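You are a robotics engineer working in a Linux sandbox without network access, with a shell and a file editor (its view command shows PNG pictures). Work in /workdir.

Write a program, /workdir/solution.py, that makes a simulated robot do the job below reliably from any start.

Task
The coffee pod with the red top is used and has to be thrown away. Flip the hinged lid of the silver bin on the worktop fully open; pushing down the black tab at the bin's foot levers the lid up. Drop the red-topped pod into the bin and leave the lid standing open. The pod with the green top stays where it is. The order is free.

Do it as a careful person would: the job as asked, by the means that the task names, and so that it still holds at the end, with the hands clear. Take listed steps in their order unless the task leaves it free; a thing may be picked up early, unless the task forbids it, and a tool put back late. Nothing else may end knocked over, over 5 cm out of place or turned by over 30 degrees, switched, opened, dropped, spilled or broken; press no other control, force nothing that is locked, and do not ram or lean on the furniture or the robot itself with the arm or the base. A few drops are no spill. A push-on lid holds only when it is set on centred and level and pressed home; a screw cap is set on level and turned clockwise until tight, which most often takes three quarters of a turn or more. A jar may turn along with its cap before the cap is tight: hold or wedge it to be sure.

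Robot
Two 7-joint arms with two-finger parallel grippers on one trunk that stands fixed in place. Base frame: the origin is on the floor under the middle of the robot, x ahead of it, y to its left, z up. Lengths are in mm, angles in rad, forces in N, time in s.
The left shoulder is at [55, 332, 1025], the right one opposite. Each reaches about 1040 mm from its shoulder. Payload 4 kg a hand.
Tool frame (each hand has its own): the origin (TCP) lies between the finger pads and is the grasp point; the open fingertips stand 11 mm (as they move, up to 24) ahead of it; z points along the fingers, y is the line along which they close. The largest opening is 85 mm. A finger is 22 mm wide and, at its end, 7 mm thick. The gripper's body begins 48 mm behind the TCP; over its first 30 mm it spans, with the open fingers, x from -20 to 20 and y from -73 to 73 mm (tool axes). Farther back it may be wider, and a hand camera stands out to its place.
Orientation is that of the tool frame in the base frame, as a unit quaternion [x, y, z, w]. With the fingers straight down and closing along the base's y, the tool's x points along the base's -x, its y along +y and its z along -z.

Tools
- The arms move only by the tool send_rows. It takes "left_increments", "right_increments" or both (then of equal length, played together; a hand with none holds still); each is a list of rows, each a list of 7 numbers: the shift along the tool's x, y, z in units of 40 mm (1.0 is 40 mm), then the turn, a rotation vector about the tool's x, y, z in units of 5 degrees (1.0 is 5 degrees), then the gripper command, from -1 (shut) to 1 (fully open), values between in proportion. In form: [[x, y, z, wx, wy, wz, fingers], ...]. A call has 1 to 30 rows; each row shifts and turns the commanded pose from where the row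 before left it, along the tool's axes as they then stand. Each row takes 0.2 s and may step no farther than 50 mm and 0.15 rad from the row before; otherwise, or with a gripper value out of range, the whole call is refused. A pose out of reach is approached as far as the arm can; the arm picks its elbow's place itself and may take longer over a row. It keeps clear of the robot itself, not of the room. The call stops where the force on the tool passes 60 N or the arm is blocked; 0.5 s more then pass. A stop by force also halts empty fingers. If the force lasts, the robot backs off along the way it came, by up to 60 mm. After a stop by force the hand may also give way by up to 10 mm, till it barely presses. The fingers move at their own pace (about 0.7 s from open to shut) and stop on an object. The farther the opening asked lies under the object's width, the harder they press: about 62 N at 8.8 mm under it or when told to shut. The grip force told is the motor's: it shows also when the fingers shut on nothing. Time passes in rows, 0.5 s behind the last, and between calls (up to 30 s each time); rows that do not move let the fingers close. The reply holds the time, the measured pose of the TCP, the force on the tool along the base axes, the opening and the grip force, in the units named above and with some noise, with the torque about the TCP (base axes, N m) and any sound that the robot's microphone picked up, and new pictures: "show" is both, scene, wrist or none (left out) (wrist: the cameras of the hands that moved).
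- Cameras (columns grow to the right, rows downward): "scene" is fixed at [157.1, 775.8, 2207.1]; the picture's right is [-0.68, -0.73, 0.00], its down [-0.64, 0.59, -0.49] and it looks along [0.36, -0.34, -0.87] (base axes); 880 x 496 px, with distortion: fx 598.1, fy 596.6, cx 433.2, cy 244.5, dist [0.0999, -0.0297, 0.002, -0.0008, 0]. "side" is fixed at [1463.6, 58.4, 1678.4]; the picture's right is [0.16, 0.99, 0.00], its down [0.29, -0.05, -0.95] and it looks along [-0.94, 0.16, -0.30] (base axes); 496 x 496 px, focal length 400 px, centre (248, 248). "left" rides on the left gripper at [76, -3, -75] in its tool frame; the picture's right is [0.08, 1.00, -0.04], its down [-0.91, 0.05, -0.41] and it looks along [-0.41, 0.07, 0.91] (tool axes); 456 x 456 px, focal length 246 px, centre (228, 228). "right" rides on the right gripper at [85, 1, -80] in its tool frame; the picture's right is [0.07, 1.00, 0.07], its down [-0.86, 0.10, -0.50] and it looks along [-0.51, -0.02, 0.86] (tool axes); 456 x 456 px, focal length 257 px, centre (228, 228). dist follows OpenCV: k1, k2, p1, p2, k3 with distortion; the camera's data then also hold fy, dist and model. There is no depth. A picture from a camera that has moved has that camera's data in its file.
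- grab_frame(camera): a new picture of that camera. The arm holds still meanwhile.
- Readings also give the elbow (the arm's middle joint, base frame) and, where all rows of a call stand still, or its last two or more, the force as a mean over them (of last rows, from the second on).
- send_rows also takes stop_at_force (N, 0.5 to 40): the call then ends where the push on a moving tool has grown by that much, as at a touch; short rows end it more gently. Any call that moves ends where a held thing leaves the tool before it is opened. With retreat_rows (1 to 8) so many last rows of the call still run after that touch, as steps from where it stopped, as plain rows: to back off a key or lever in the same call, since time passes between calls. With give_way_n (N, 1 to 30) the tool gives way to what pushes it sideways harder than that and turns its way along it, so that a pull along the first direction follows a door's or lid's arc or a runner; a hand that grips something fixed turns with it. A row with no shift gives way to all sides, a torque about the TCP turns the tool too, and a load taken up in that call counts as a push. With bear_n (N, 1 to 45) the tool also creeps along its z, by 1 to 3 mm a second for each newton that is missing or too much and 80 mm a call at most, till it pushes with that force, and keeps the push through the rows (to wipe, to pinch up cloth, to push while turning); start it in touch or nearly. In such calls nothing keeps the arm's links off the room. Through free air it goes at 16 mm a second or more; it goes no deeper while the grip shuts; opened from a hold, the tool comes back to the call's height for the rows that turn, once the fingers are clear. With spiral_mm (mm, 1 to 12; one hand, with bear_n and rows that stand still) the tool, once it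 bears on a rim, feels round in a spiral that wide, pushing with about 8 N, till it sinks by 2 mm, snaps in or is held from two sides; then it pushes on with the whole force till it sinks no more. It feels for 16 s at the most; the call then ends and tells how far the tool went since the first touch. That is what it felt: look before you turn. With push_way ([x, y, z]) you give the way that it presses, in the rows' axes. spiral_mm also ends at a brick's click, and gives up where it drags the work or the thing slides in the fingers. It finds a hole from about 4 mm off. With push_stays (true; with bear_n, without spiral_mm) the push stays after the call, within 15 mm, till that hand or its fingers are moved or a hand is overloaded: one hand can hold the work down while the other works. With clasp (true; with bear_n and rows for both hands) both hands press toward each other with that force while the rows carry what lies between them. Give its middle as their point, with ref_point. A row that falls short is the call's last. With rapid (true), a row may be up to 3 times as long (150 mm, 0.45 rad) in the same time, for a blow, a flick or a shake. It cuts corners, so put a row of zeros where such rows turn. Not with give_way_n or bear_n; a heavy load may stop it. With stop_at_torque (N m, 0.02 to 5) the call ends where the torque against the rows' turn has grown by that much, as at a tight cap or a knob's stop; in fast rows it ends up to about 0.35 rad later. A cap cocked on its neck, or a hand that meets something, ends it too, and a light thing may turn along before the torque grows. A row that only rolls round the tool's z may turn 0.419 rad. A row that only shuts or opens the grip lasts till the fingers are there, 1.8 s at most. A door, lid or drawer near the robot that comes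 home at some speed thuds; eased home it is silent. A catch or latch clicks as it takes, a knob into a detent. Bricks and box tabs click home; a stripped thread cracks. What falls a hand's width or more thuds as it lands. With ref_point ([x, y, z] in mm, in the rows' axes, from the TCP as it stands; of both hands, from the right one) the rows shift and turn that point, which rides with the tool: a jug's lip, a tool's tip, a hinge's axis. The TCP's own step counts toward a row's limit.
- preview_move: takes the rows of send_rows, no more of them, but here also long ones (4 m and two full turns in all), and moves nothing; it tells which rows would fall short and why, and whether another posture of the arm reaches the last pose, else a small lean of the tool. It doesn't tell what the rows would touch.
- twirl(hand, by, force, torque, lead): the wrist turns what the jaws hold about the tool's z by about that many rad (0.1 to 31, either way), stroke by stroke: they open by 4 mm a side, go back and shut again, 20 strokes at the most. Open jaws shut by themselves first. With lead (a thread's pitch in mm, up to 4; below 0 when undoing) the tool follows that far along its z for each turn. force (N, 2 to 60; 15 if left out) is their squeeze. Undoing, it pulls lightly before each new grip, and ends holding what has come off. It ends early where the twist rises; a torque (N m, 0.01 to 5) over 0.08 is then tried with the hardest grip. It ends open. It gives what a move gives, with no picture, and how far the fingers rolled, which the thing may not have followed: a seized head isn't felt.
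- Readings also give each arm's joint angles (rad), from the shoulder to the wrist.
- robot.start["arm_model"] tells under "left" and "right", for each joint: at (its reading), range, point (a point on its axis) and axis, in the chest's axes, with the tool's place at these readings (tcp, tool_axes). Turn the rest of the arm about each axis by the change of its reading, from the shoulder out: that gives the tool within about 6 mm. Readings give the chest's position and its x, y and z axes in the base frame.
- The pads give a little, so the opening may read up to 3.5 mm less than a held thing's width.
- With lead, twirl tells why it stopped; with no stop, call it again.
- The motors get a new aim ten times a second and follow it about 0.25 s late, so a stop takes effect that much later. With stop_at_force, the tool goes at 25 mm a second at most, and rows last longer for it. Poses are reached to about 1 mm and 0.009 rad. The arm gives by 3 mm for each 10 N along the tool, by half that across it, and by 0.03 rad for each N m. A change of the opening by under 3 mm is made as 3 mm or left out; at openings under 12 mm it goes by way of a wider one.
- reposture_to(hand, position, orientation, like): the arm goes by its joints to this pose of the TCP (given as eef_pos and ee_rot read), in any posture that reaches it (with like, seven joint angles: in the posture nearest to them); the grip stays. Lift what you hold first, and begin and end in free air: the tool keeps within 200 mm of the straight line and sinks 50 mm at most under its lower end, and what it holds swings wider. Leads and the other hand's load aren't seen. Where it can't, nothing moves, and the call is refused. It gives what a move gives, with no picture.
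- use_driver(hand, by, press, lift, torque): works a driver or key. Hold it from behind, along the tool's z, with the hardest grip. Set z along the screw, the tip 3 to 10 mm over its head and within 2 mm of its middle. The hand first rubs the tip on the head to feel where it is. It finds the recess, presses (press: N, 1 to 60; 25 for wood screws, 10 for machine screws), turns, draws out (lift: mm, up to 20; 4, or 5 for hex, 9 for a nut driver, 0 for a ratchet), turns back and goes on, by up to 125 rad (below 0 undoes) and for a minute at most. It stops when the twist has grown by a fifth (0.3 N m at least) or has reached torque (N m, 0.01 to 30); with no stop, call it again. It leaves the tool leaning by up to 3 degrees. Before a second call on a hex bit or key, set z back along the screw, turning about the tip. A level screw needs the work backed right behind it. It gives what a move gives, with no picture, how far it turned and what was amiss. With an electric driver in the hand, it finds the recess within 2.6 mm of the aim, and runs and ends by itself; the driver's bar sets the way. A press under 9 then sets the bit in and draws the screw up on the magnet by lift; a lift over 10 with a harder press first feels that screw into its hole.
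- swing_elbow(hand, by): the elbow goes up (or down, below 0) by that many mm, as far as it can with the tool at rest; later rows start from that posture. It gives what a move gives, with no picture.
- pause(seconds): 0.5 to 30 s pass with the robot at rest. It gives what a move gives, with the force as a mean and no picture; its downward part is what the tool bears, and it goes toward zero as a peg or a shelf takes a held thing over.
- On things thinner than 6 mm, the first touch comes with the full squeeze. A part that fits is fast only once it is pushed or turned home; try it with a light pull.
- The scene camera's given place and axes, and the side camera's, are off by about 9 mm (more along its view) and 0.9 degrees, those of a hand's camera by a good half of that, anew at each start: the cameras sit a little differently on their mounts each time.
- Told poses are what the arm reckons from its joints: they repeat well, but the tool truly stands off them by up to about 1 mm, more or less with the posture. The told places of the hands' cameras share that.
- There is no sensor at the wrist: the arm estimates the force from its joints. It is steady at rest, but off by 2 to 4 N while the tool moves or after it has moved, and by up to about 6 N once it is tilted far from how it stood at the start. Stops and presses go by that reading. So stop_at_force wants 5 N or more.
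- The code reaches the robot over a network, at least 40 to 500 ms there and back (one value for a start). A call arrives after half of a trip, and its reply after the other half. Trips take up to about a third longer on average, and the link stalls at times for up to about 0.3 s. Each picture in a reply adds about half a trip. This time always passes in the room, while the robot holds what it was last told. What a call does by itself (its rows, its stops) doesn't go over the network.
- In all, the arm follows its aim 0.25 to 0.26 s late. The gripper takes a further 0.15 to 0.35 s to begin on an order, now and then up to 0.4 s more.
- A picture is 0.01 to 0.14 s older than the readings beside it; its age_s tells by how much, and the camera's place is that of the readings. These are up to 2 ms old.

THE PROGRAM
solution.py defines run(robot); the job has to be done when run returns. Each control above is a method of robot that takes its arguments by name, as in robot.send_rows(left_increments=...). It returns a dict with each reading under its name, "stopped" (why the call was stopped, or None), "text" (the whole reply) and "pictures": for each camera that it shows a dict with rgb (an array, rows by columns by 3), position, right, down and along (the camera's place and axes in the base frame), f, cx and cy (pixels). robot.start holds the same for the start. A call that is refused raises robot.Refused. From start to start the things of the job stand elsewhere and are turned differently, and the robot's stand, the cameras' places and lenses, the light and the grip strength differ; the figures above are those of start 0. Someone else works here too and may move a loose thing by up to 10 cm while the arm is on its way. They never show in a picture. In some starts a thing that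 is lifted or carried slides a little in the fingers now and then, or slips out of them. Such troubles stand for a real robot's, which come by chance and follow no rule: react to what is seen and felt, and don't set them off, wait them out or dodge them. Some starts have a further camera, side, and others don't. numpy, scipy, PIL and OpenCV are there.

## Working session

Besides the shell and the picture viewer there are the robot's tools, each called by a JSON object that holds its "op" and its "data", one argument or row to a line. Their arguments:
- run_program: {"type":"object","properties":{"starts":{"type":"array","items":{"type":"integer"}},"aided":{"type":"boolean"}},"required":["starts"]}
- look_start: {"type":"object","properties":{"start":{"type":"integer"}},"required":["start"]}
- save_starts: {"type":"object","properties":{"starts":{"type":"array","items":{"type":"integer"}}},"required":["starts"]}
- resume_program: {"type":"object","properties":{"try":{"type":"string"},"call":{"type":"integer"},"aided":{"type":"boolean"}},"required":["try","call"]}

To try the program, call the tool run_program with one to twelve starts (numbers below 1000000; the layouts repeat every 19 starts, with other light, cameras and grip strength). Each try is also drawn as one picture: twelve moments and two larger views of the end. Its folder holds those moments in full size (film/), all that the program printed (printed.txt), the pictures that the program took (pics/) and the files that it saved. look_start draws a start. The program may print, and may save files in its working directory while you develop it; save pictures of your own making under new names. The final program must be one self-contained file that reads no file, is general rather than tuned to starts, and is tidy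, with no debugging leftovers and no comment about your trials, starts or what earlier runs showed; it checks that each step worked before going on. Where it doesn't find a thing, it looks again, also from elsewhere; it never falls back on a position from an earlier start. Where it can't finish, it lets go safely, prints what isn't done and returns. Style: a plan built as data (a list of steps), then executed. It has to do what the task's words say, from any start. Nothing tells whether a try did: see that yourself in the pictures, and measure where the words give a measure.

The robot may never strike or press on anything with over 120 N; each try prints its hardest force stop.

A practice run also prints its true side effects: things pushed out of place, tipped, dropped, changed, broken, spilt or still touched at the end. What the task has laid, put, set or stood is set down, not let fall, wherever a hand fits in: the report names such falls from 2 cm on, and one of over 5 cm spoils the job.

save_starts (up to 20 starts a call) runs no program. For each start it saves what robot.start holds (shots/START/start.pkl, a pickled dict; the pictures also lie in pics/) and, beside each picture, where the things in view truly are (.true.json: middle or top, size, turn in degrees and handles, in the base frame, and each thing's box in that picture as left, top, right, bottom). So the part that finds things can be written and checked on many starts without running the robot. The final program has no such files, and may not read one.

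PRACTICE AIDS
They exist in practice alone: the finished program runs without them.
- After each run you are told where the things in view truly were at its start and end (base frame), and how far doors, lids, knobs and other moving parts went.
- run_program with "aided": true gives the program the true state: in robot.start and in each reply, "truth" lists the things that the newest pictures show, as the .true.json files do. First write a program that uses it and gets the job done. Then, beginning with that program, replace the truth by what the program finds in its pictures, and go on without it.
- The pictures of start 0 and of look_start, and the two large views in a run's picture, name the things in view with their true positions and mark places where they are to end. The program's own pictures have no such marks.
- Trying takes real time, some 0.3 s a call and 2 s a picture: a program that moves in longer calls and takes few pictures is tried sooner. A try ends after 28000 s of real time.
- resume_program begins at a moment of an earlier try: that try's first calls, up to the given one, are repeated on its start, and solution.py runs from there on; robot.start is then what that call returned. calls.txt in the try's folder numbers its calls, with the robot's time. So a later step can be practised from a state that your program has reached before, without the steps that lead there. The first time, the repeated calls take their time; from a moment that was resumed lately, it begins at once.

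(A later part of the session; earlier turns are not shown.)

```bash
cd /workdir && cat src/50_hand.py src/60_view.py
```

```text
# ---------------------------------------------------------------------------- moving the hands

class Hand:
    """One hand of the robot: its latest readings and the calls that move it."""

    def __init__(self, name, robot, readings):
        self.name, self.robot, self.readings = name, robot, readings
        self.arm = Arm(name, robot.start)
        self.opening = min(float(self.read("width")), OPEN)
        self.way_out = None

    def read(self, what):
        return np.array(self.readings[f"{self.name}_{what}"], float)

    @property
    def pos(self):
        return self.read("eef_pos")

    @property
    def rot(self):
        return Rotation.from_quat(self.read("ee_rot")).as_matrix()

    @property
    def posture(self):
        return self.read("joint angles")

    def send(self, rows, **options):
        """Play rows of shifts and turns in tool axes. Returns why they were stopped, or None."""
        for first in range(0, len(rows), 30):
            scaled = [[*map(float, row[:3] / 40), *map(float, np.degrees(row[3:]) / 5),
                       float(2 * self.opening / OPEN - 1)] for row in rows[first:first + 30]]
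            self.readings.update(self.robot.send_rows(**{f"{self.name}_increments": scaled}, **options))
            if self.readings["stopped"]:
                break
        return self.readings["stopped"]

    def glide(self, positions, orientations=None, step=20.0, **options):
        """Go straight through the poses, by step mm a row. Returns why it was stopped, or None."""
        pos, rot, rows = self.pos, self.rot, []
        for k, target in enumerate(positions):
            spin = np.zeros(3) if orientations is None else turn_between(rot, orientations[k])
            count = int(max(norm(target - pos) / step, norm(spin) / 0.1)) + 1
            for _ in range(count):
                rows.append(np.r_[(target - pos) @ rot, spin @ rot] / count)
                rot = turn(spin / count) @ rot
            pos = target
        return self.send(rows, **options)

    def grip(self, opening):
        if opening != self.opening:
            self.opening = opening
            self.send(np.zeros((2, 6)))

    def whip(self, positions, orientations):
        """Go through the poses as fast as the arm can, one row each."""
        pos, rot = np.r_[[self.pos], positions], np.r_[[self.rot], orientations]
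        moves = np.stack([np.diff(pos, axis=0), turn_between(rot[:-1], rot[1:])], 1)
        return self.send((moves @ rot[:-1]).reshape(-1, 6), rapid=True)

    def swing(self, posture):
        """Go by the joints to a nearby posture. Returns why it was stopped, or None."""
        pos, rot = self.arm.pose(np.linspace(self.posture, posture, 6)[1:])
        try:
            self.readings.update(self.robot.reposture_to(
                hand=self.name, position=pos[-1].tolist(),
                orientation=Rotation.from_matrix(rot[-1]).as_quat().tolist(), like=posture.tolist()))
        except self.robot.Refused as refusal:
            print("DBG refused", refusal, self.posture.round(2), posture.round(2))
            return self.glide(pos, rot, step=30)
        return self.readings["stopped"]

    def back_off(self):
        """Leave what the fingers are at by the way they came."""
        way, self.way_out = self.way_out, None
        if way:
            self.glide(*way, step=8)

    def holds(self):
        """Whether something the size of a pod is squeezed between the fingers."""
        return self.read("grasp_force") > 3 and self.read("width") > POD_RADIUS

    def hold_on(self):
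        """Close the fingers a little at a time till they have the pod firmly, as it may have slid in them."""
        while self.read("grasp_force") < 25 and self.opening > 30:
            self.grip(min(self.opening - 5, 2 * POD_RADIUS - 8))
            print("DBG grip", self.opening, self.read("width"), self.read("grasp_force"))
        if not self.holds():
            raise Trouble("the pod is not in the fingers")


# ---------------------------------------------------------------------------------- pictures

def sample(image, pixels):
    """Values of an image between its pixels; zero outside it."""
    flat = np.clip(pixels.reshape(-1, 2), -9, 9000).astype(np.float32)
    grid = np.pad(flat, ((0, 1024 - len(flat) % 1024), (0, 0))).reshape(-1, 1024, 2)
    values = cv2.remap(image, grid, None, cv2.INTER_LINEAR).reshape(-1, *image.shape[2:])
    return values[:len(flat)].reshape(pixels.shape[:-1] + image.shape[2:])


def blur(image, sigma):
    return cv2.GaussianBlur(image, (0, 0), sigma)


def slope(image, sigma):
    """The gradient, scaled so that a sharp step shows about its own height."""
    smooth = blur(image, sigma) * (0.33 * np.hypot(sigma, 1)).astype(np.float32)
    return np.dstack([cv2.Sobel(smooth, -1, 1, 0), cv2.Sobel(smooth, -1, 0, 1)])


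class View:
    """A picture, its camera, and where the robot's own arms are in the way."""

    def __init__(self, name, picture, arms):
        self.name = name
        self.rgb = picture["rgb"].astype(np.float32) / 255
        self.grey = self.rgb.mean(2)
        self.told = Frame(np.array(picture["position"], float),
                          np.array([picture["right"], picture["down"], picture["along"]], float).T)
        self.frame = self.told
        self.focal = np.array([picture["f"], picture.get("fy", picture["f"])])
        self.centre = np.array([picture["cx"], picture["cy"]]) - 0.5
        self.lens = np.array(picture.get("dist", np.zeros(5)), float)
        self.free_depth = np.full(self.grey.shape, 1e4, np.float32)
        self.free_depth[[0, 1, -2, -1]] = self.free_depth[:, [0, 1, -2, -1]] = 0
        self.mask_out(*arms)

    def mask_out(self, centres, radii):
        coarse = np.stack(np.meshgrid(*(np.arange(1.5, n, 4) for n in self.grey.shape[::-1])), -1)
        offsets = centres - self.frame.origin
        radii = radii + 3 + 0.01 * norm(offsets)
        offsets, radii = offsets[norm(offsets) > radii + 5], radii[norm(offsets) > radii + 5]
        along = self.rays(coarse) @ offsets.T
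        depth = np.where((along > 0) & (norm(offsets) ** 2 - along ** 2 < radii ** 2), along - radii, 1e4).min(-1)
        depth = cv2.resize(depth.astype(np.float32), self.grey.shape[::-1], interpolation=cv2.INTER_NEAREST)
        self.free_depth = np.minimum(self.free_depth, depth)

    def correct(self, error):
        """Allow for the camera sitting off its told place by a shift and a turn in its own axes."""
        self.frame = Frame(self.told.to_base(error[:3]), self.told.axes @ turn(error[3:]))

    def project(self, points):
        local = self.frame.to_local(points)
        x, y = (local[..., i] / np.maximum(local[..., 2], 1) for i in (0, 1))
        k1, k2, p1, p2, k3 = self.lens
        r = np.minimum(x * x + y * y, 2.0)
        gain = 1 + r * (k1 + r * (k2 + r * k3)) + 2 * (p1 * np.clip(y, -2, 2) + p2 * np.clip(x, -2, 2))
        return np.stack([x * gain + p2 * r, y * gain + p1 * r], -1) * self.focal + self.centre

    def rays(self, pixels):
        flat = ((pixels - self.centre) / self.focal).reshape(-1, 1, 2)
        flat = cv2.undistortPoints(flat, np.eye(3), self.lens).reshape(pixels.shape)
        return unit(flat @ self.frame.axes[:, :2].T + self.frame.axes[:, 2])

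    def shows(self, points):
        """Whether the points are in the picture and not behind an arm."""
        return sample(self.free_depth, np.round(self.project(points))) > norm(points - self.frame.origin)

    def pixels_per_mm(self, point):
        return self.focal[0] / max(self.frame.to_local(point)[2], 50)

    def outline(self, frame, solid, spacing=4.0):
        """Points round the outline of a convex solid, in its own frame, and their outward normals."""
        pixels = self.project(frame.to_base(solid))
        if np.abs(pixels).max() > 3000:
            return np.zeros((0, 3)), np.zeros((0, 2))
        hull = cv2.convexHull(pixels.astype(np.float32), returnPoints=False)[:, 0]
        hull = np.r_[hull, hull[0]]
        sides = np.diff(pixels[hull], axis=0)
        run = np.r_[0, np.cumsum(norm(sides))]
        at = np.arange(spacing / 2, run[-1], spacing)
        points = np.stack([np.interp(at, run, solid[hull, i]) for i in range(3)], -1)
        return points, unit(sides[np.searchsorted(run, at) - 1, ::-1] * [1, -1])


def edge_match(gradient, pixels, normals, contrast):
    """How clearly, from 0 to 1, an edge of that contrast runs across each normal."""
    g = sample(gradient, pixels)
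    strength = np.abs((g * normals).sum(-1)) - 2 * np.abs((g * normals[..., ::-1]) @ [1, -1])
    return np.clip(strength / contrast, 0, 1)


def edge_offsets(image, pixels, normals, signs, reach):
    """How far along each normal the best edge lies, and its contrast. Sign 1 means darker inside."""
    steps = np.arange(-reach - 1, reach + 1.01, 0.5)
    profile = sample(image, pixels[:, None] + steps[:, None] * normals[:, None])
    rise = profile[:, 4:] - profile[:, :-4]
    rise = np.where(signs[:, None] == 0, np.abs(rise), rise * signs[:, None])
    steps, rows = steps[2:-2], np.arange(len(rise))
    peak = np.argmax(rise * (1 - 0.5 * (steps / reach) ** 2), 1).clip(1, len(steps) - 2)
    before, top, after = (rise[rows, peak + k] for k in (-1, 0, 1))
    shift = 0.25 * (after - before) / np.maximum(2 * top - before - after, 1e-4)
    return steps[peak] + shift.clip(-0.5, 0.5), np.where(np.abs(shift) < 1, top, 0)


def ring(radius, z):
    return direction(np.linspace(0, 2 * PI, 72, endpoint=False), 0.0) * radius + z * UP


def tab(inner, outer, half_width, corner, low, high, rise=0.0):
    """A plate with rounded corners that sticks out along x."""
    rim = ring(corner, 0)[1::2]
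    rim[:, 0] += np.where(rim[:, 0] > 0, outer - corner, inner + corner)
    rim[:, 1] += np.sign(rim[:, 1]) * (half_width - corner)
    rim[:, 2] = rise * (rim[:, 0] - (inner + outer) / 2)
    return np.r_[rim + low * UP, rim + high * UP]
```

```bash
cd /workdir && cat src/65_find.py
```

```text
# ------------------------------------------------------------------------ searching a picture

PEDAL = tab(126.0, 174.5, 47.0, 11.0, 37.0, 43.5)
LIP = tab(110.0, 144.0, 35.3, 8.6, 350.0, 356.6)
KNUCKLE = tab(-124.3, -119.4, 34.8, 1.0, 312.0, 359.0)
# Edges of the bin's black bands, and whether it is darker (1) or brighter (-1) above them.
BANDS = ((ring(124.5, 3.0), 1), (ring(122.3, 27.5), -1), (ring(123.5, 338.0), 1))
LID_SHELL = np.r_[ring(124.5, 346), ring(125, 358), ring(108, 372), ring(65, 378.8), ring(10, 380)]
LEVER = ((60, -12, 0), (125, 12, 45))
POD_TOP = ring(POD_RADIUS, POD_HEIGHT)
POD_CUP = np.r_[ring(17.3, -POD_HEIGHT / 2), ring(22.0, POD_HEIGHT / 2)]
# The cup either way up, and on its side with its top facing every way.
FALLEN_PODS = [POD_CUP * [1, 1, sign] + POD_HEIGHT / 2 * UP for sign in (1, -1)] + [
    POD_CUP @ (turn(heading * UP) @ turn([0, 1.43, 0])).T + 20 * UP for heading in np.arange(24) * PI / 12]


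def grid(centre, span, step, axes=np.eye(3)):
    """A level square of points, [along x, along y]."""
    line = np.arange(-span, span + step / 2, step)
    return centre + line[:, None, None] * axes[:, 0] + line[None, :, None] * axes[:, 1]


def ground_colour(view, centre):
    """The colour of the pale worktop round a place on it."""
    points = grid(centre, 280, 10).reshape(-1, 3)
    colours = sample(view.rgb, view.project(points))[view.shows(points)]
    if len(colours) < 20:
        colours = view.rgb[::8, ::8].reshape(-1, 3)
    pale = colours.min(1)
    return np.median(colours[pale >= np.percentile(pale, 60)], 0)


def search_bin(view, centre, span, scales):
    """The foot of the upright drum, with its dark bands, that fits the picture best."""
    step = 7.0 if span > 200 else 4.0
    feet = grid(centre, span, step).reshape(-1, 1, 3)
    feet = feet[view.shows(feet + np.outer([0, 170, 345], UP)).any(1) | (span < 200)]
    gradient = slope(np.sqrt(view.grey), np.clip(0.5 * step * view.pixels_per_mm(centre), 1, 2.5))
    to_eye = view.frame.origin - feet
    facing = np.arctan2(to_eye[..., 1], to_eye[..., 0])
    half = np.arccos(np.minimum(BIN_RADIUS / norm(to_eye[..., :2]), 0.9))
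    near, all_round = facing + half * np.linspace(-0.9, 0.9, 18), facing + np.linspace(-3, 3, 28)
    best = (-np.inf, None, None)
    for scale in scales:
        def response(bearing, radius, z, sign, upright=False):
            points = feet + scale * (radius * direction(bearing, 0.0) + np.multiply.outer(z, UP))
            pixels = view.project(points)
            tangent = unit(view.project(points + (UP if upright else direction(bearing + PI / 2, 0.0))) - pixels)
            g = sample(gradient, pixels)
            across = g[..., 1] * tangent[..., 0] - g[..., 0] * tangent[..., 1]
            strength = (sign * across if sign else np.abs(across)) - 2 * np.abs((g * tangent).sum(-1))
            return np.clip(strength / 0.12, 0, 1).sum(1)

        score = (response(near, 124.5, 3.0, 1) + response(near, 122.3, 27.5, -1) + response(near, 123.5, 338.0, 1)
                 + response(all_round, 126.5, 353.0, 0)
                 + sum(response(facing + side * half, 122.3, np.linspace(50, 320, 9), 0, True) for side in (-1, 1)))
        if score.max() > best[0]:
            best = (score.max(), feet[score.argmax(), 0], scale)
    return best[1:]


def heading_evidence(view, bin_frame, lid_angle, headings):
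    """For each heading of the bin, how well its dark pedal, lip and hinge agree with the picture."""
    shade = blur(view.grey, 0.8) / ground_colour(view, bin_frame.origin).mean()
    evidence = np.zeros(len(headings))
    for k, heading in enumerate(headings):
        frame = replace(bin_frame, axes=turn(heading * UP))
        for solid, weight in ((PEDAL, 1.5), (LIP, lid_angle == 0), (KNUCKLE, lid_angle == 0)):
            size = view.pixels_per_mm(frame.to_base(solid[0]))
            points, normals = view.outline(frame, solid, 6 * size)
            clear = norm(points[:, :2]) > (128 if solid is LIP else 123)
            points, normals = frame.to_base(points[clear]), normals[clear]
            seen = view.shows(points) & ~hidden_by_bin(frame, lid_angle, view.frame.origin, points)
            pixels, reach = view.project(points[seen]), normals[seen] * max(7 * size, 2.5)
            inside, outside = sample(shade, pixels - reach), sample(shade, pixels + reach)
            evidence[k] += weight * (np.clip((outside - inside) / 0.3, -0.5, 1)
                                     - np.clip((inside - 0.45) / 0.2, 0, 1)).sum()
    return evidence


def lid_evidence(view, bin_frame, angles):
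    """For each angle of the lid, how well its outline and the bare part of the rim agree with the picture."""
    def outline(frame, solid):
        points, normals = view.outline(frame, solid, 6 * view.pixels_per_mm(frame.to_base(solid.mean(0))))
        spots = frame.to_base(points)
        pixels = view.project(spots)
        return points, pixels, normals, (edge_match(gradient, pixels, normals, 0.06) - 0.3) * view.shows(spots)

    gradient = slope(np.sqrt(view.grey), 1.2)
    shut = lid_frame(Frame(np.zeros(3), np.eye(3)), 0.0)
    _, rim, _, on_rim = outline(bin_frame, ring(BIN_RADIUS - 1, BIN_HEIGHT))
    evidence = np.zeros(len(angles))
    for k, angle in enumerate(angles):
        lid = lid_frame(bin_frame, angle)
        _, shell, normals, on_shell = outline(lid, shut.to_local(LID_SHELL))
        lip, _, _, on_lip = outline(lid, shut.to_local(LIP))
        bare = (((rim[:, None] - shell) * normals).sum(-1) > 3).any(1)
        evidence[k] = on_shell.sum() + on_lip[norm(lip[:, :2]) > 128].sum() + on_rim[bare].sum()
    return evidence


def search_worktop(views, bin_frame):
    """The worktop's free corner, from its front edge, its end and the rim of the sink."""
    step, span = 8.0, 1200.0
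    x, y = np.meshgrid(np.arange(-64, 600, step), np.arange(-1400, 72, step), indexing="ij")
    x, y = x + step / 2, y + step / 2
    top = (x > 0) & (y < 0) & (box_distance(np.dstack([x, y, 0 * x]), *SINK) > 0)
    border = ndimage.maximum_filter(top, 15) & ~ndimage.minimum_filter(top, 15)
    template = (np.where(top, 1, -1) * np.where(border, 1, 0.15)).astype(np.float32)
    points = grid(bin_frame.origin, span, step)
    plan = np.zeros(points.shape[:2], np.float32)
    for view in views:
        tint = blur(view.rgb, 1.0) / ground_colour(view, bin_frame.origin)
        pale = np.clip((tint.min(2) - np.maximum(0.78 * tint.max(2), 0.62)) / 0.1, -1, 1).astype(np.float32)
        weight = seen_from_above(view, bin_frame, 0, points) * (1 if view.name == "scene" else 0.4)
        plan += weight * sample(pale, view.project(points))
    plan = plan.clip(-1, 1)

    def fit(heading):
        axes = turn(heading * UP)
        turned = grid(np.zeros(3), span, step, axes)
        score = cv2.matchTemplate(sample(plan, (turned[..., 1::-1] + span) / step), template, cv2.TM_CCORR)
        corners = bin_frame.origin + turned[:len(score), :score.shape[1]] - axes @ [x[0, 0], y[0, 0], 0]
        bears_bin = box_distance((bin_frame.origin - corners) @ axes, (90, SINK[1][1] + 90, -1), (600, -90, 1)) < 0
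        score[~bears_bin | (corners @ axes[:, 0] < 150)] = -np.inf      # the robot stands before the front edge
        return score.max(), heading, Frame(corners[np.unravel_index(score.argmax(), score.shape)], axes)

    rough = max(map(fit, np.radians(np.arange(-90, 120, 3.0))), key=lambda found: found[0])[1]
    return max(map(fit, rough + np.radians(np.arange(-3, 3.1, 0.5))), key=lambda found: found[0])[2]


def search_basket(views, worktop):
    """The patch beyond the worktop's end in which the wire basket's middle lies, in the worktop's frame."""
    radius, middle = BASKET_BOW
    bow = direction(0.0, np.linspace(0, PI, 24)) * radius + middle * UP
    legs = [[side * radius, 0, z] for side in (-1, 1) for z in np.linspace(-150, middle, 8)]
    wires = np.r_[bow, legs, ring(*BASKET_RIM)[::2]]
    places = grid(np.array([290.0, 175.0, 0.0]), 78, 4).reshape(-1, 3)
    points = worktop.to_base(places[:, None] + wires)
    score = np.zeros(len(places))
    for view in views:
        size = view.pixels_per_mm(points.mean((0, 1)))
        width = 2 * int(6 * size + 1.5) + 1
        thin = cv2.morphologyEx(np.log(blur(view.rgb.max(2), 0.6) + 0.05), cv2.MORPH_BLACKHAT, np.ones((width, width)))
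        thin = np.minimum(thin, 0.8)
        thin = blur(thin, max(5 * size, 1)) - blur(thin, 40 * size)
        score += (sample(thin, view.project(points)) * view.shows(points)).mean(1)
    likely = places[score >= min(score.max() - 0.05, 0.8 * score.max())] if score.max() > 0.1 else places
    search_basket.dbg = score.max()
    return likely.min(0), likely.max(0)


def hue_match(rgb, colour):
    """How purely red or green white-balanced pixels are, from 0 to 1."""
    r, g, b = np.moveaxis(rgb, -1, 0)
    if colour == "red":
        return np.clip((r - np.maximum(g, b) - 0.7 * np.maximum(g - b, 0)) / (r + 0.08) / 0.55, 0, 1)
    return np.clip((g - np.maximum(r, b)) / (g + 0.08) / 0.25, 0, 1)


def over_worktop(worktop, height, step):
    """A grid of points at that height, and which of them have worktop under them."""
    points = grid(worktop.to_base([320, -450, height]), 540, step, worktop.axes)
    local = worktop.to_local(points)
    return points, (box_distance(local, (0, -1000, 0), (680, 0, 99)) < 12) & (box_distance(local, *SINK) > -18)


def search_pod(view, colour, worktop, bin_frame, lid_angle):
    """The foot of the pod that stands on the worktop with that colour on top, or None."""
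    step = 3.0
    tops, allowed = over_worktop(worktop, POD_HEIGHT, step)
    allowed &= view.shows(tops) & ~hidden_by_bin(bin_frame, lid_angle, view.frame.origin, tops)
    if colour == "green":       # not to be taken for the green mug in the sink
        allowed &= box_distance(worktop.to_local(tops), *SINK) > 90
    if not allowed.any():
        return None
    white = ground_colour(view, tops[allowed].mean(0) - POD_HEIGHT * UP)
    match = hue_match(sample(blur(view.rgb, 0.7), view.project(tops)) / white, colour).astype(np.float32)
    offsets = grid(np.zeros(3), 45, step)
    far, sector = norm(offsets), (np.arctan2(offsets[..., 1], offsets[..., 0]) * 3 // PI) % 6

    def mean_over(mask):
        return cv2.filter2D(match, -1, (mask / mask.sum()).astype(np.float32))

    inside = np.sort([mean_over((far < 22) & (sector == k)) for k in range(6)], 0)
    around = np.sort([mean_over((far > 28) & (far < 42) & (sector == k)) for k in range(6)], 0)
    score = (0.7 * inside.mean(0) + 0.3 * inside[0] - 0.6 * around.mean(0) - 0.8 * around[2]) * allowed
    best = np.unravel_index(score.argmax(), score.shape)
    search_pod.dbg = (score[best], np.max(score * (norm(tops - tops[best]) > 45)))
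    return tops[best] - POD_HEIGHT * UP if score[best] > 0.33 else None


def resting_places(worktop, bin_frame, green, step):
    """Wherever the middle of a pod may lie on the worktop."""
    middles, allowed = over_worktop(worktop, POD_HEIGHT / 2, step)
    middles = middles[allowed]
    gaps = [norm(middles - green) - 35, norm(middles - bin_frame.origin) - BIN_RADIUS]
    gaps += [box_distance(worktop.to_local(middles), *box) for box in FITTINGS.values()]
    return middles[np.min(gaps, 0) > 10]


def seen_from_above(view, bin_frame, lid_angle, points):
    steep = unit(view.frame.origin - points)[..., 2] > 0.5
    return steep & view.shows(points) & ~hidden_by_bin(bin_frame, lid_angle, view.frame.origin, points)


def search_fallen_pod(views, middles, bin_frame, lid_angle, earlier=()):
    """The likeliest foot of a red pod that has fallen over, and how well it fits.

    Its pale cup stands out from the soft shadow round it. Edges that the same cameras showed earlier don't count.
    """
    def in_sight(view, points):
        return seen_from_above(view, bin_frame, lid_angle, points)

    def edges_of(view):
        tint = blur(view.rgb, 0.5) / ground_colour(view, bin_frame.origin)
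        pale = tint.mean(2) + 0.8 * np.clip(2 * hue_match(tint, "red") - 0.4, 0, 1) * (tint[..., 0] > 0.45)
        return -slope(pale, 0.9) * (cv2.erode(pale, np.ones((5, 5))) > 0.25)[..., None]

    def fit(edges, pixels, normals):
        paler_inside = (sample(edges, pixels) * normals).sum(-1) > 0
        return edge_match(edges, pixels, normals, 0.05) * np.where(paler_inside, 1, 0.3) - 0.25

    def roundness(view, edges):
        """How much of a pod-sized lump shows round each of the middles."""
        pixels, spokes = view.project(middles)[:, None], ring(1, 0)[::6, :2]
        size = view.focal[0] / np.maximum(view.frame.to_local(middles)[:, 2, None, None], 50)
        rings = [fit(edges, pixels + radius * size * spokes, spokes) for radius in range(18, 33, 2)]
        return np.max(rings, 0).mean(1) * in_sight(view, middles)

    def likeness(solid, foot):
        """The best score of the solid's outline near that foot, and where it has it."""
        feet, score = grid(foot, 10, 2).reshape(-1, 1, 3), 0.0
        for view, edges in zip(views, all_edges):
            size = view.pixels_per_mm(foot)
            points, normals = view.outline(Frame(foot, np.eye(3)), solid, 5 * size)
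            pixels = view.project(feet + points)
            match = np.max([fit(edges, pixels + play * size * normals, normals) for play in (-0.7, 0, 0.7)], 0)
            score = score + (match * in_sight(view, foot + points)).sum(1) / max(len(points), 1)
        return score.max(), feet[score.argmax(), 0]

    all_edges = [edges_of(view) for view in views]
    for edges, view in zip(all_edges, earlier):
        edges[norm(edges - edges_of(view)) < 0.5 * norm(edges)] = 0
    promise, found = sum(map(roundness, views, all_edges)), []
    for _ in range(6):
        middle = middles[promise.argmax()]
        promise[norm(middles - middle) < 15] = -np.inf
        found += [likeness(solid, middle - POD_HEIGHT / 2 * UP) for solid in FALLEN_PODS]
    score, foot = max(found, key=lambda match: match[0])
    return foot, score


def pod_shows_in_bin(view, bin_frame):
    """Whether something pale lies on the bin's dark floor, besides the pedal's lever."""
    def without_specks(size, unseen):
        disc = cv2.getStructuringElement(cv2.MORPH_ELLIPSE, (size, size))
        return cv2.morphologyEx(np.where(seen, shade, unseen), cv2.MORPH_OPEN, disc)

    local = grid(30 * UP, 120, 2.0)
    points, eye = bin_frame.to_base(local), bin_frame.to_local(view.frame.origin)
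    at_mouth = local + (eye - local) * (BIN_HEIGHT - 30) / (eye[2] - 30)
    seen = (norm(local[..., :2]) < 116) & (box_distance(local, *LEVER) > 6) & view.shows(points)
    seen &= (norm(at_mouth[..., :2]) < BIN_RADIUS - 14) & (eye[2] > BIN_HEIGHT)
    shade = np.log(sample(blur(view.rgb.max(2), 0.8), view.project(points)) + 0.03)
    pod_shows_in_bin.dbg = (without_specks(9, -9) - without_specks(33, 9)).max(), seen.mean()
    return (without_specks(9, -9) - without_specks(33, 9)).max() > 0.4
```

```bash
cd /workdir && cat src/70_belief.py
```

```text
# -------------------------------------------------------------------- what is known of the scene

@dataclass
class Model:
    """How a thing shows in a picture."""
    image: np.ndarray
    indices: list       # the quantities that its place depends on
    frame_at: object    # state -> its frame
    parts: tuple        # convex solids, each with the sign of its contrast
    usable: object      # state, solid, points on its outline -> which of them can be seen


@dataclass
class Match:
    """A model fitted to a picture."""
    mean: np.ndarray
    cov: np.ndarray
    share: float = 0.0      # of the outline in view, what lies on an edge
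    count: int = 0          # how many points of it do
    surprise: float = 0.0   # squared distance from the belief, in standard deviations


class Belief:
    """A Kalman filter over where the things stand and how each camera sits on its mount."""
    LEVEL, BIN, HEADING, SCALE, POD_SCALE = [0], [1, 2], [3], [4], [5]
    PODS = {"red": [6, 7], "green": [8, 9]}
    CAMERAS = {name: list(range(10 + 6 * k, 16 + 6 * k)) for k, name in enumerate(("scene", "side", "left", "right"))}
    HEADINGS = np.radians(np.arange(0, 360, 2.5))

    def __init__(self):
        fixed, hand = [8, 8, 18, 0.013, 0.013, 0.013], [4, 4, 9, 0.008, 0.008, 0.008]
        self.mean = np.r_[WORKTOP_HEIGHT, 700, 0, 0, 1, 1, np.zeros(28)]
        self.cov = np.diag(np.r_[9, 1e3, 1e3, 3, 0.025, 0.025, [1e3] * 4, fixed, fixed, hand, hand] ** 2)
        self.heading_votes = {}     # by the place that they were seen from
        self.found = set()
        self.lid, self.pod_fallen = 0.0, False
        self.worktop = self.basket = None

    def bin_at(self, state):
        x, y, heading, scale = state[self.BIN + self.HEADING + self.SCALE]
        return Frame(np.array([x, y, state[0]]), turn(heading * UP), scale)

    def pod_at(self, state, colour):
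        return Frame(state[self.PODS[colour] + self.LEVEL], np.eye(3), state[self.POD_SCALE[0]])

    @property
    def bin(self):
        return self.bin_at(self.mean)

    def pod(self, colour):
        return self.pod_at(self.mean, colour)

    def doubt(self, indices):
        return np.sqrt(self.cov[indices, indices].sum())

    def assume(self, indices, values, spreads):
        """Forget what was known of these quantities."""
        self.mean[indices] = values
        self.cov[indices] = self.cov[:, indices] = 0
        self.cov[indices, indices] = np.square(spreads)

    def align(self, view):
        view.correct(self.mean[self.CAMERAS[view.name]])
        return view

    def admit(self, view):
        """Take up a new picture: no camera's told place is quite as steady as its mount."""
        camera = self.CAMERAS[view.name]
        self.cov[camera, camera] += np.square([0.6, 0.6, 0.6, 0.001, 0.001, 0.001])
        return self.align(view)

    def feel_level(self, offset):
        """Take into account that a touch found the worktop so much higher than it was believed to be."""
        level = self.LEVEL[0]
        gain = self.cov[:, level] / (self.cov[level, level] + 1.5 ** 2)
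        self.mean, self.cov = self.mean + gain * offset, self.cov - np.outer(gain, self.cov[level])

    def fit(self, view, model, guess, reaches=(6, 4, 2.5, 2)):
        """Match a thing's outlines to the edges in a picture, beginning at a guess of the state."""
        camera = self.CAMERAS[view.name]
        indices, state = model.indices + camera, guess.copy()
        prior, spread = self.cov[np.ix_(indices, indices)], self.cov[:, indices]

        def pixels_at(trial, points):
            view.correct(trial[camera])
            return view.project(model.frame_at(trial).to_base(points))

        for reach in reaches:
            view.correct(state[camera])
            outlines = [view.outline(model.frame_at(state), solid, 3.0) for solid, _ in model.parts]
            keep = [model.usable(state, solid, points) for (solid, _), (points, _) in zip(model.parts, outlines)]
            points, normals = (np.concatenate([o[i][k] for o, k in zip(outlines, keep)]) for i in (0, 1))
            signs = np.repeat([sign for _, sign in model.parts], [k.sum() for k in keep])
            if len(points) < 8:
                self.align(view)
                return Match(guess, self.cov)
            pixels = pixels_at(state, points)
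            offsets, contrast = edge_offsets(model.image, pixels, normals, signs, reach)
            jac = np.stack([((pixels_at(state + 1e-4 * np.eye(len(state))[i], points) - pixels) * normals).sum(1)
                            for i in indices], 1) / 1e-4
            wanted = offsets + jac @ (state - self.mean)[indices]
            trust = np.clip(contrast / 0.1 - 0.2, 0, 1) / (0.25 * (1 + len(points) / 25))
            residual = offsets / reach
            for _ in range(4):
                weighted = jac.T * (trust / (1 + (residual / 0.8) ** 2))
                gain = np.linalg.solve(np.eye(len(indices)) + weighted @ jac @ prior, weighted)
                residual = wanted - jac @ prior @ gain @ wanted
            state = self.mean + spread @ gain @ wanted
        self.align(view)
        cov = self.cov - spread @ gain @ jac @ spread.T
        hits = (np.abs(residual) < 1.2) & (contrast > 0.035)
        self.dbgpts = pixels, hits, offsets, normals, contrast
        return Match(state, (cov + cov.T) / 2, hits.mean(), hits.sum(), (gain @ wanted) @ prior @ (gain @ wanted))

    def accept(self, view, match):
        self.mean, self.cov = match.mean, match.cov
        self.align(view)

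    def locate(self, view, model, guess, place, least):
        """Fit a thing where it is believed to be, else at the guess. Returns the match, or None."""
        def good(match):
            return match.share > 0.55 and match.count >= least and match.surprise < 35

        stayed = max((self.fit(view, model, start) for start in (self.mean, guess)), key=lambda m: good(m) * m.share)
        if good(stayed):
            return stayed
        before = Match(self.mean.copy(), self.cov.copy())
        self.assume(place, guess[place], [60, 60])
        moved = self.fit(view, model, guess)
        if good(moved) and moved.share > 0.7:
            return moved
        self.accept(view, before)
        return None

    def see_bin(self, view):
        """Take the bin in a picture into account. Returns whether it was seen."""
        def usable(state, solid, points):
            frame = self.bin_at(state)
            spots, eye = frame.to_base(points * [1.015, 1.015, 1]), frame.to_local(view.frame.origin)
            keep = view.shows(spots) & ~hidden_by_bin(frame, self.lid, view.frame.origin, spots)
            keep &= sample(brightest, view.project(spots)) > 0.45
            if solid is PEDAL or solid is LIP:
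                return keep & (norm(points[:, :2]) > 132)
            if solid is KNUCKLE:
                return keep & (np.abs(points[:, 1]) > 33)
            facing = (unit(eye - points)[:, :2] * unit(points[:, :2])).sum(1)
            return keep & (facing > 0.12) & (eye[2] > solid[0, 2] + 30)

        self.align(view)
        known, guess, before = "bin" in self.found, self.mean.copy(), self.bin
        brightest = cv2.dilate(view.grey, np.ones((9, 9))) / ground_colour(view, before.origin).mean()
        foot, scale = search_bin(view, before.origin, 140 if known else 1000, [before.scale] if known else [0.96, 1, 1.04])
        guess[self.BIN + self.SCALE] = foot[0], foot[1], scale
        model = Model(blur(np.sqrt(view.grey), 0.7), self.LEVEL + self.BIN + self.SCALE, self.bin_at, BANDS, usable)
        match = self.locate(view, model, guess, self.BIN, 40)
        self.dbg = [match and (round(match.share, 2), match.count, round(match.surprise))]
        if not match:
            return False
        if self.doubt(self.BIN) > 50:       # it has been moved, and may have been turned
            self.heading_votes = {place: votes / 4 for place, votes in self.heading_votes.items()}
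            self.assume(self.HEADING, self.mean[self.HEADING], 0.08)
        if self.lid == 0 or "heading" not in self.found:
            view.correct(match.mean[self.CAMERAS[view.name]])
            self.vote_on_heading(view, self.bin_at(match.mean))
        if "heading" in self.found:
            match.mean[self.HEADING] = self.mean[self.HEADING]
            tabs = ((PEDAL, 1), (LIP, 1), (KNUCKLE, 1)) if self.lid == 0 else ((PEDAL, 1),)
            model = replace(model, indices=model.indices + self.HEADING, parts=BANDS + tabs)
            match = self.fit(view, model, match.mean, (4, 3, 2))
        self.accept(view, match)
        self.found.add("bin")
        return True

    def vote_on_heading(self, view, bin_frame):
        """Settle roughly which way the pedal points, once the pictures agree on it."""
        place = tuple(np.round(view.told.origin / 60))
        self.heading_votes[place] = heading_evidence(view, bin_frame, self.lid, self.HEADINGS)
        votes = sum(self.heading_votes.values())
        best = self.HEADINGS[votes.argmax()]
        self.dbg.append((np.degrees(self.HEADINGS[self.heading_votes[place].argmax()]), self.heading_votes[place].max().round(), np.degrees(best), votes.max().round(), votes[np.cos(self.HEADINGS - best) < 0.9].max().round()))
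        if votes.max() > votes[np.cos(self.HEADINGS - best) < 0.9].max(initial=0) + 6:
            if "heading" not in self.found or np.cos(best - self.mean[self.HEADING]) < np.cos(0.08):
                self.assume(self.HEADING, best, 0.08)
                self.found.add("heading")

    def see_lid(self, views):
        """Measure the lid's angle. Returns whether the pictures showed it."""
        angles = np.radians(np.arange(0, 99, 0.5))
        evidence = sum(lid_evidence(self.align(view), self.bin, angles) for view in views)
        best = ndimage.gaussian_filter1d(evidence, 1).argmax()
        rival = evidence[np.abs(angles - angles[best]) > 0.12].max()
        self.dbg = [np.degrees(angles[best]), evidence[best].round(), rival.round()]
        if evidence[best] < max(rival, 0) + 10:
            return False
        self.lid = angles[best] if angles[best] > 0.06 else 0.0
        return True

    def see_pod(self, view, colour):
        """Take the pod with that colour on top into account. Returns whether it was seen."""
        def usable(state, _, points):
            spots = self.pod_at(state, colour).to_base(points)
            return view.shows(spots) & ~hidden_by_bin(self.bin, self.lid, view.frame.origin, spots)

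        foot = search_pod(self.align(view), colour, self.worktop, self.bin, self.lid)
        if foot is None:
            return False
        guess, place = self.mean.copy(), self.PODS[colour]
        guess[place] = foot[:2]
        red, green, blue = np.moveaxis(blur(view.rgb, 0.7) / ground_colour(view, foot), 2, 0)
        image = (green + blue) / 2 - red if colour == "red" else 2 * (red + blue) - 4 * green
        model = Model(image, self.LEVEL + self.POD_SCALE + place, lambda state: self.pod_at(state, colour),
                      ((POD_TOP, 1),), usable)
        match = self.locate(view, model, guess, place, 6)
        self.dbg = [match and (round(match.share, 2), match.count, round(match.surprise))]
        if match:
            self.accept(view, match)
            self.found.add(colour)
        return bool(match)

    def resting_places(self, step):
        return resting_places(self.worktop, self.bin, self.pod("green").origin, step)

    def guess_fallen_pod(self, views, earlier=()):
        """The likeliest foot of the fallen pod, and how much better it fits than anything would by chance."""
        foot, score = search_fallen_pod([*map(self.align, views)], self.resting_places(5), self.bin, self.lid, earlier)
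        return foot, score - (0.2 if earlier else norm(foot - views[0].frame.origin) / 1000)

    def see_fallen_pod(self, view):
        """Take the red pod into account, whichever way it lies. Returns whether it was seen."""
        foot, margin = self.guess_fallen_pod([view])
        if margin < 0.05 or "green" not in self.found:
            return False
        self.assume(self.PODS["red"], foot[:2], [3, 3])
        self.found.add("red")
        self.pod_fallen = True
        return True
```

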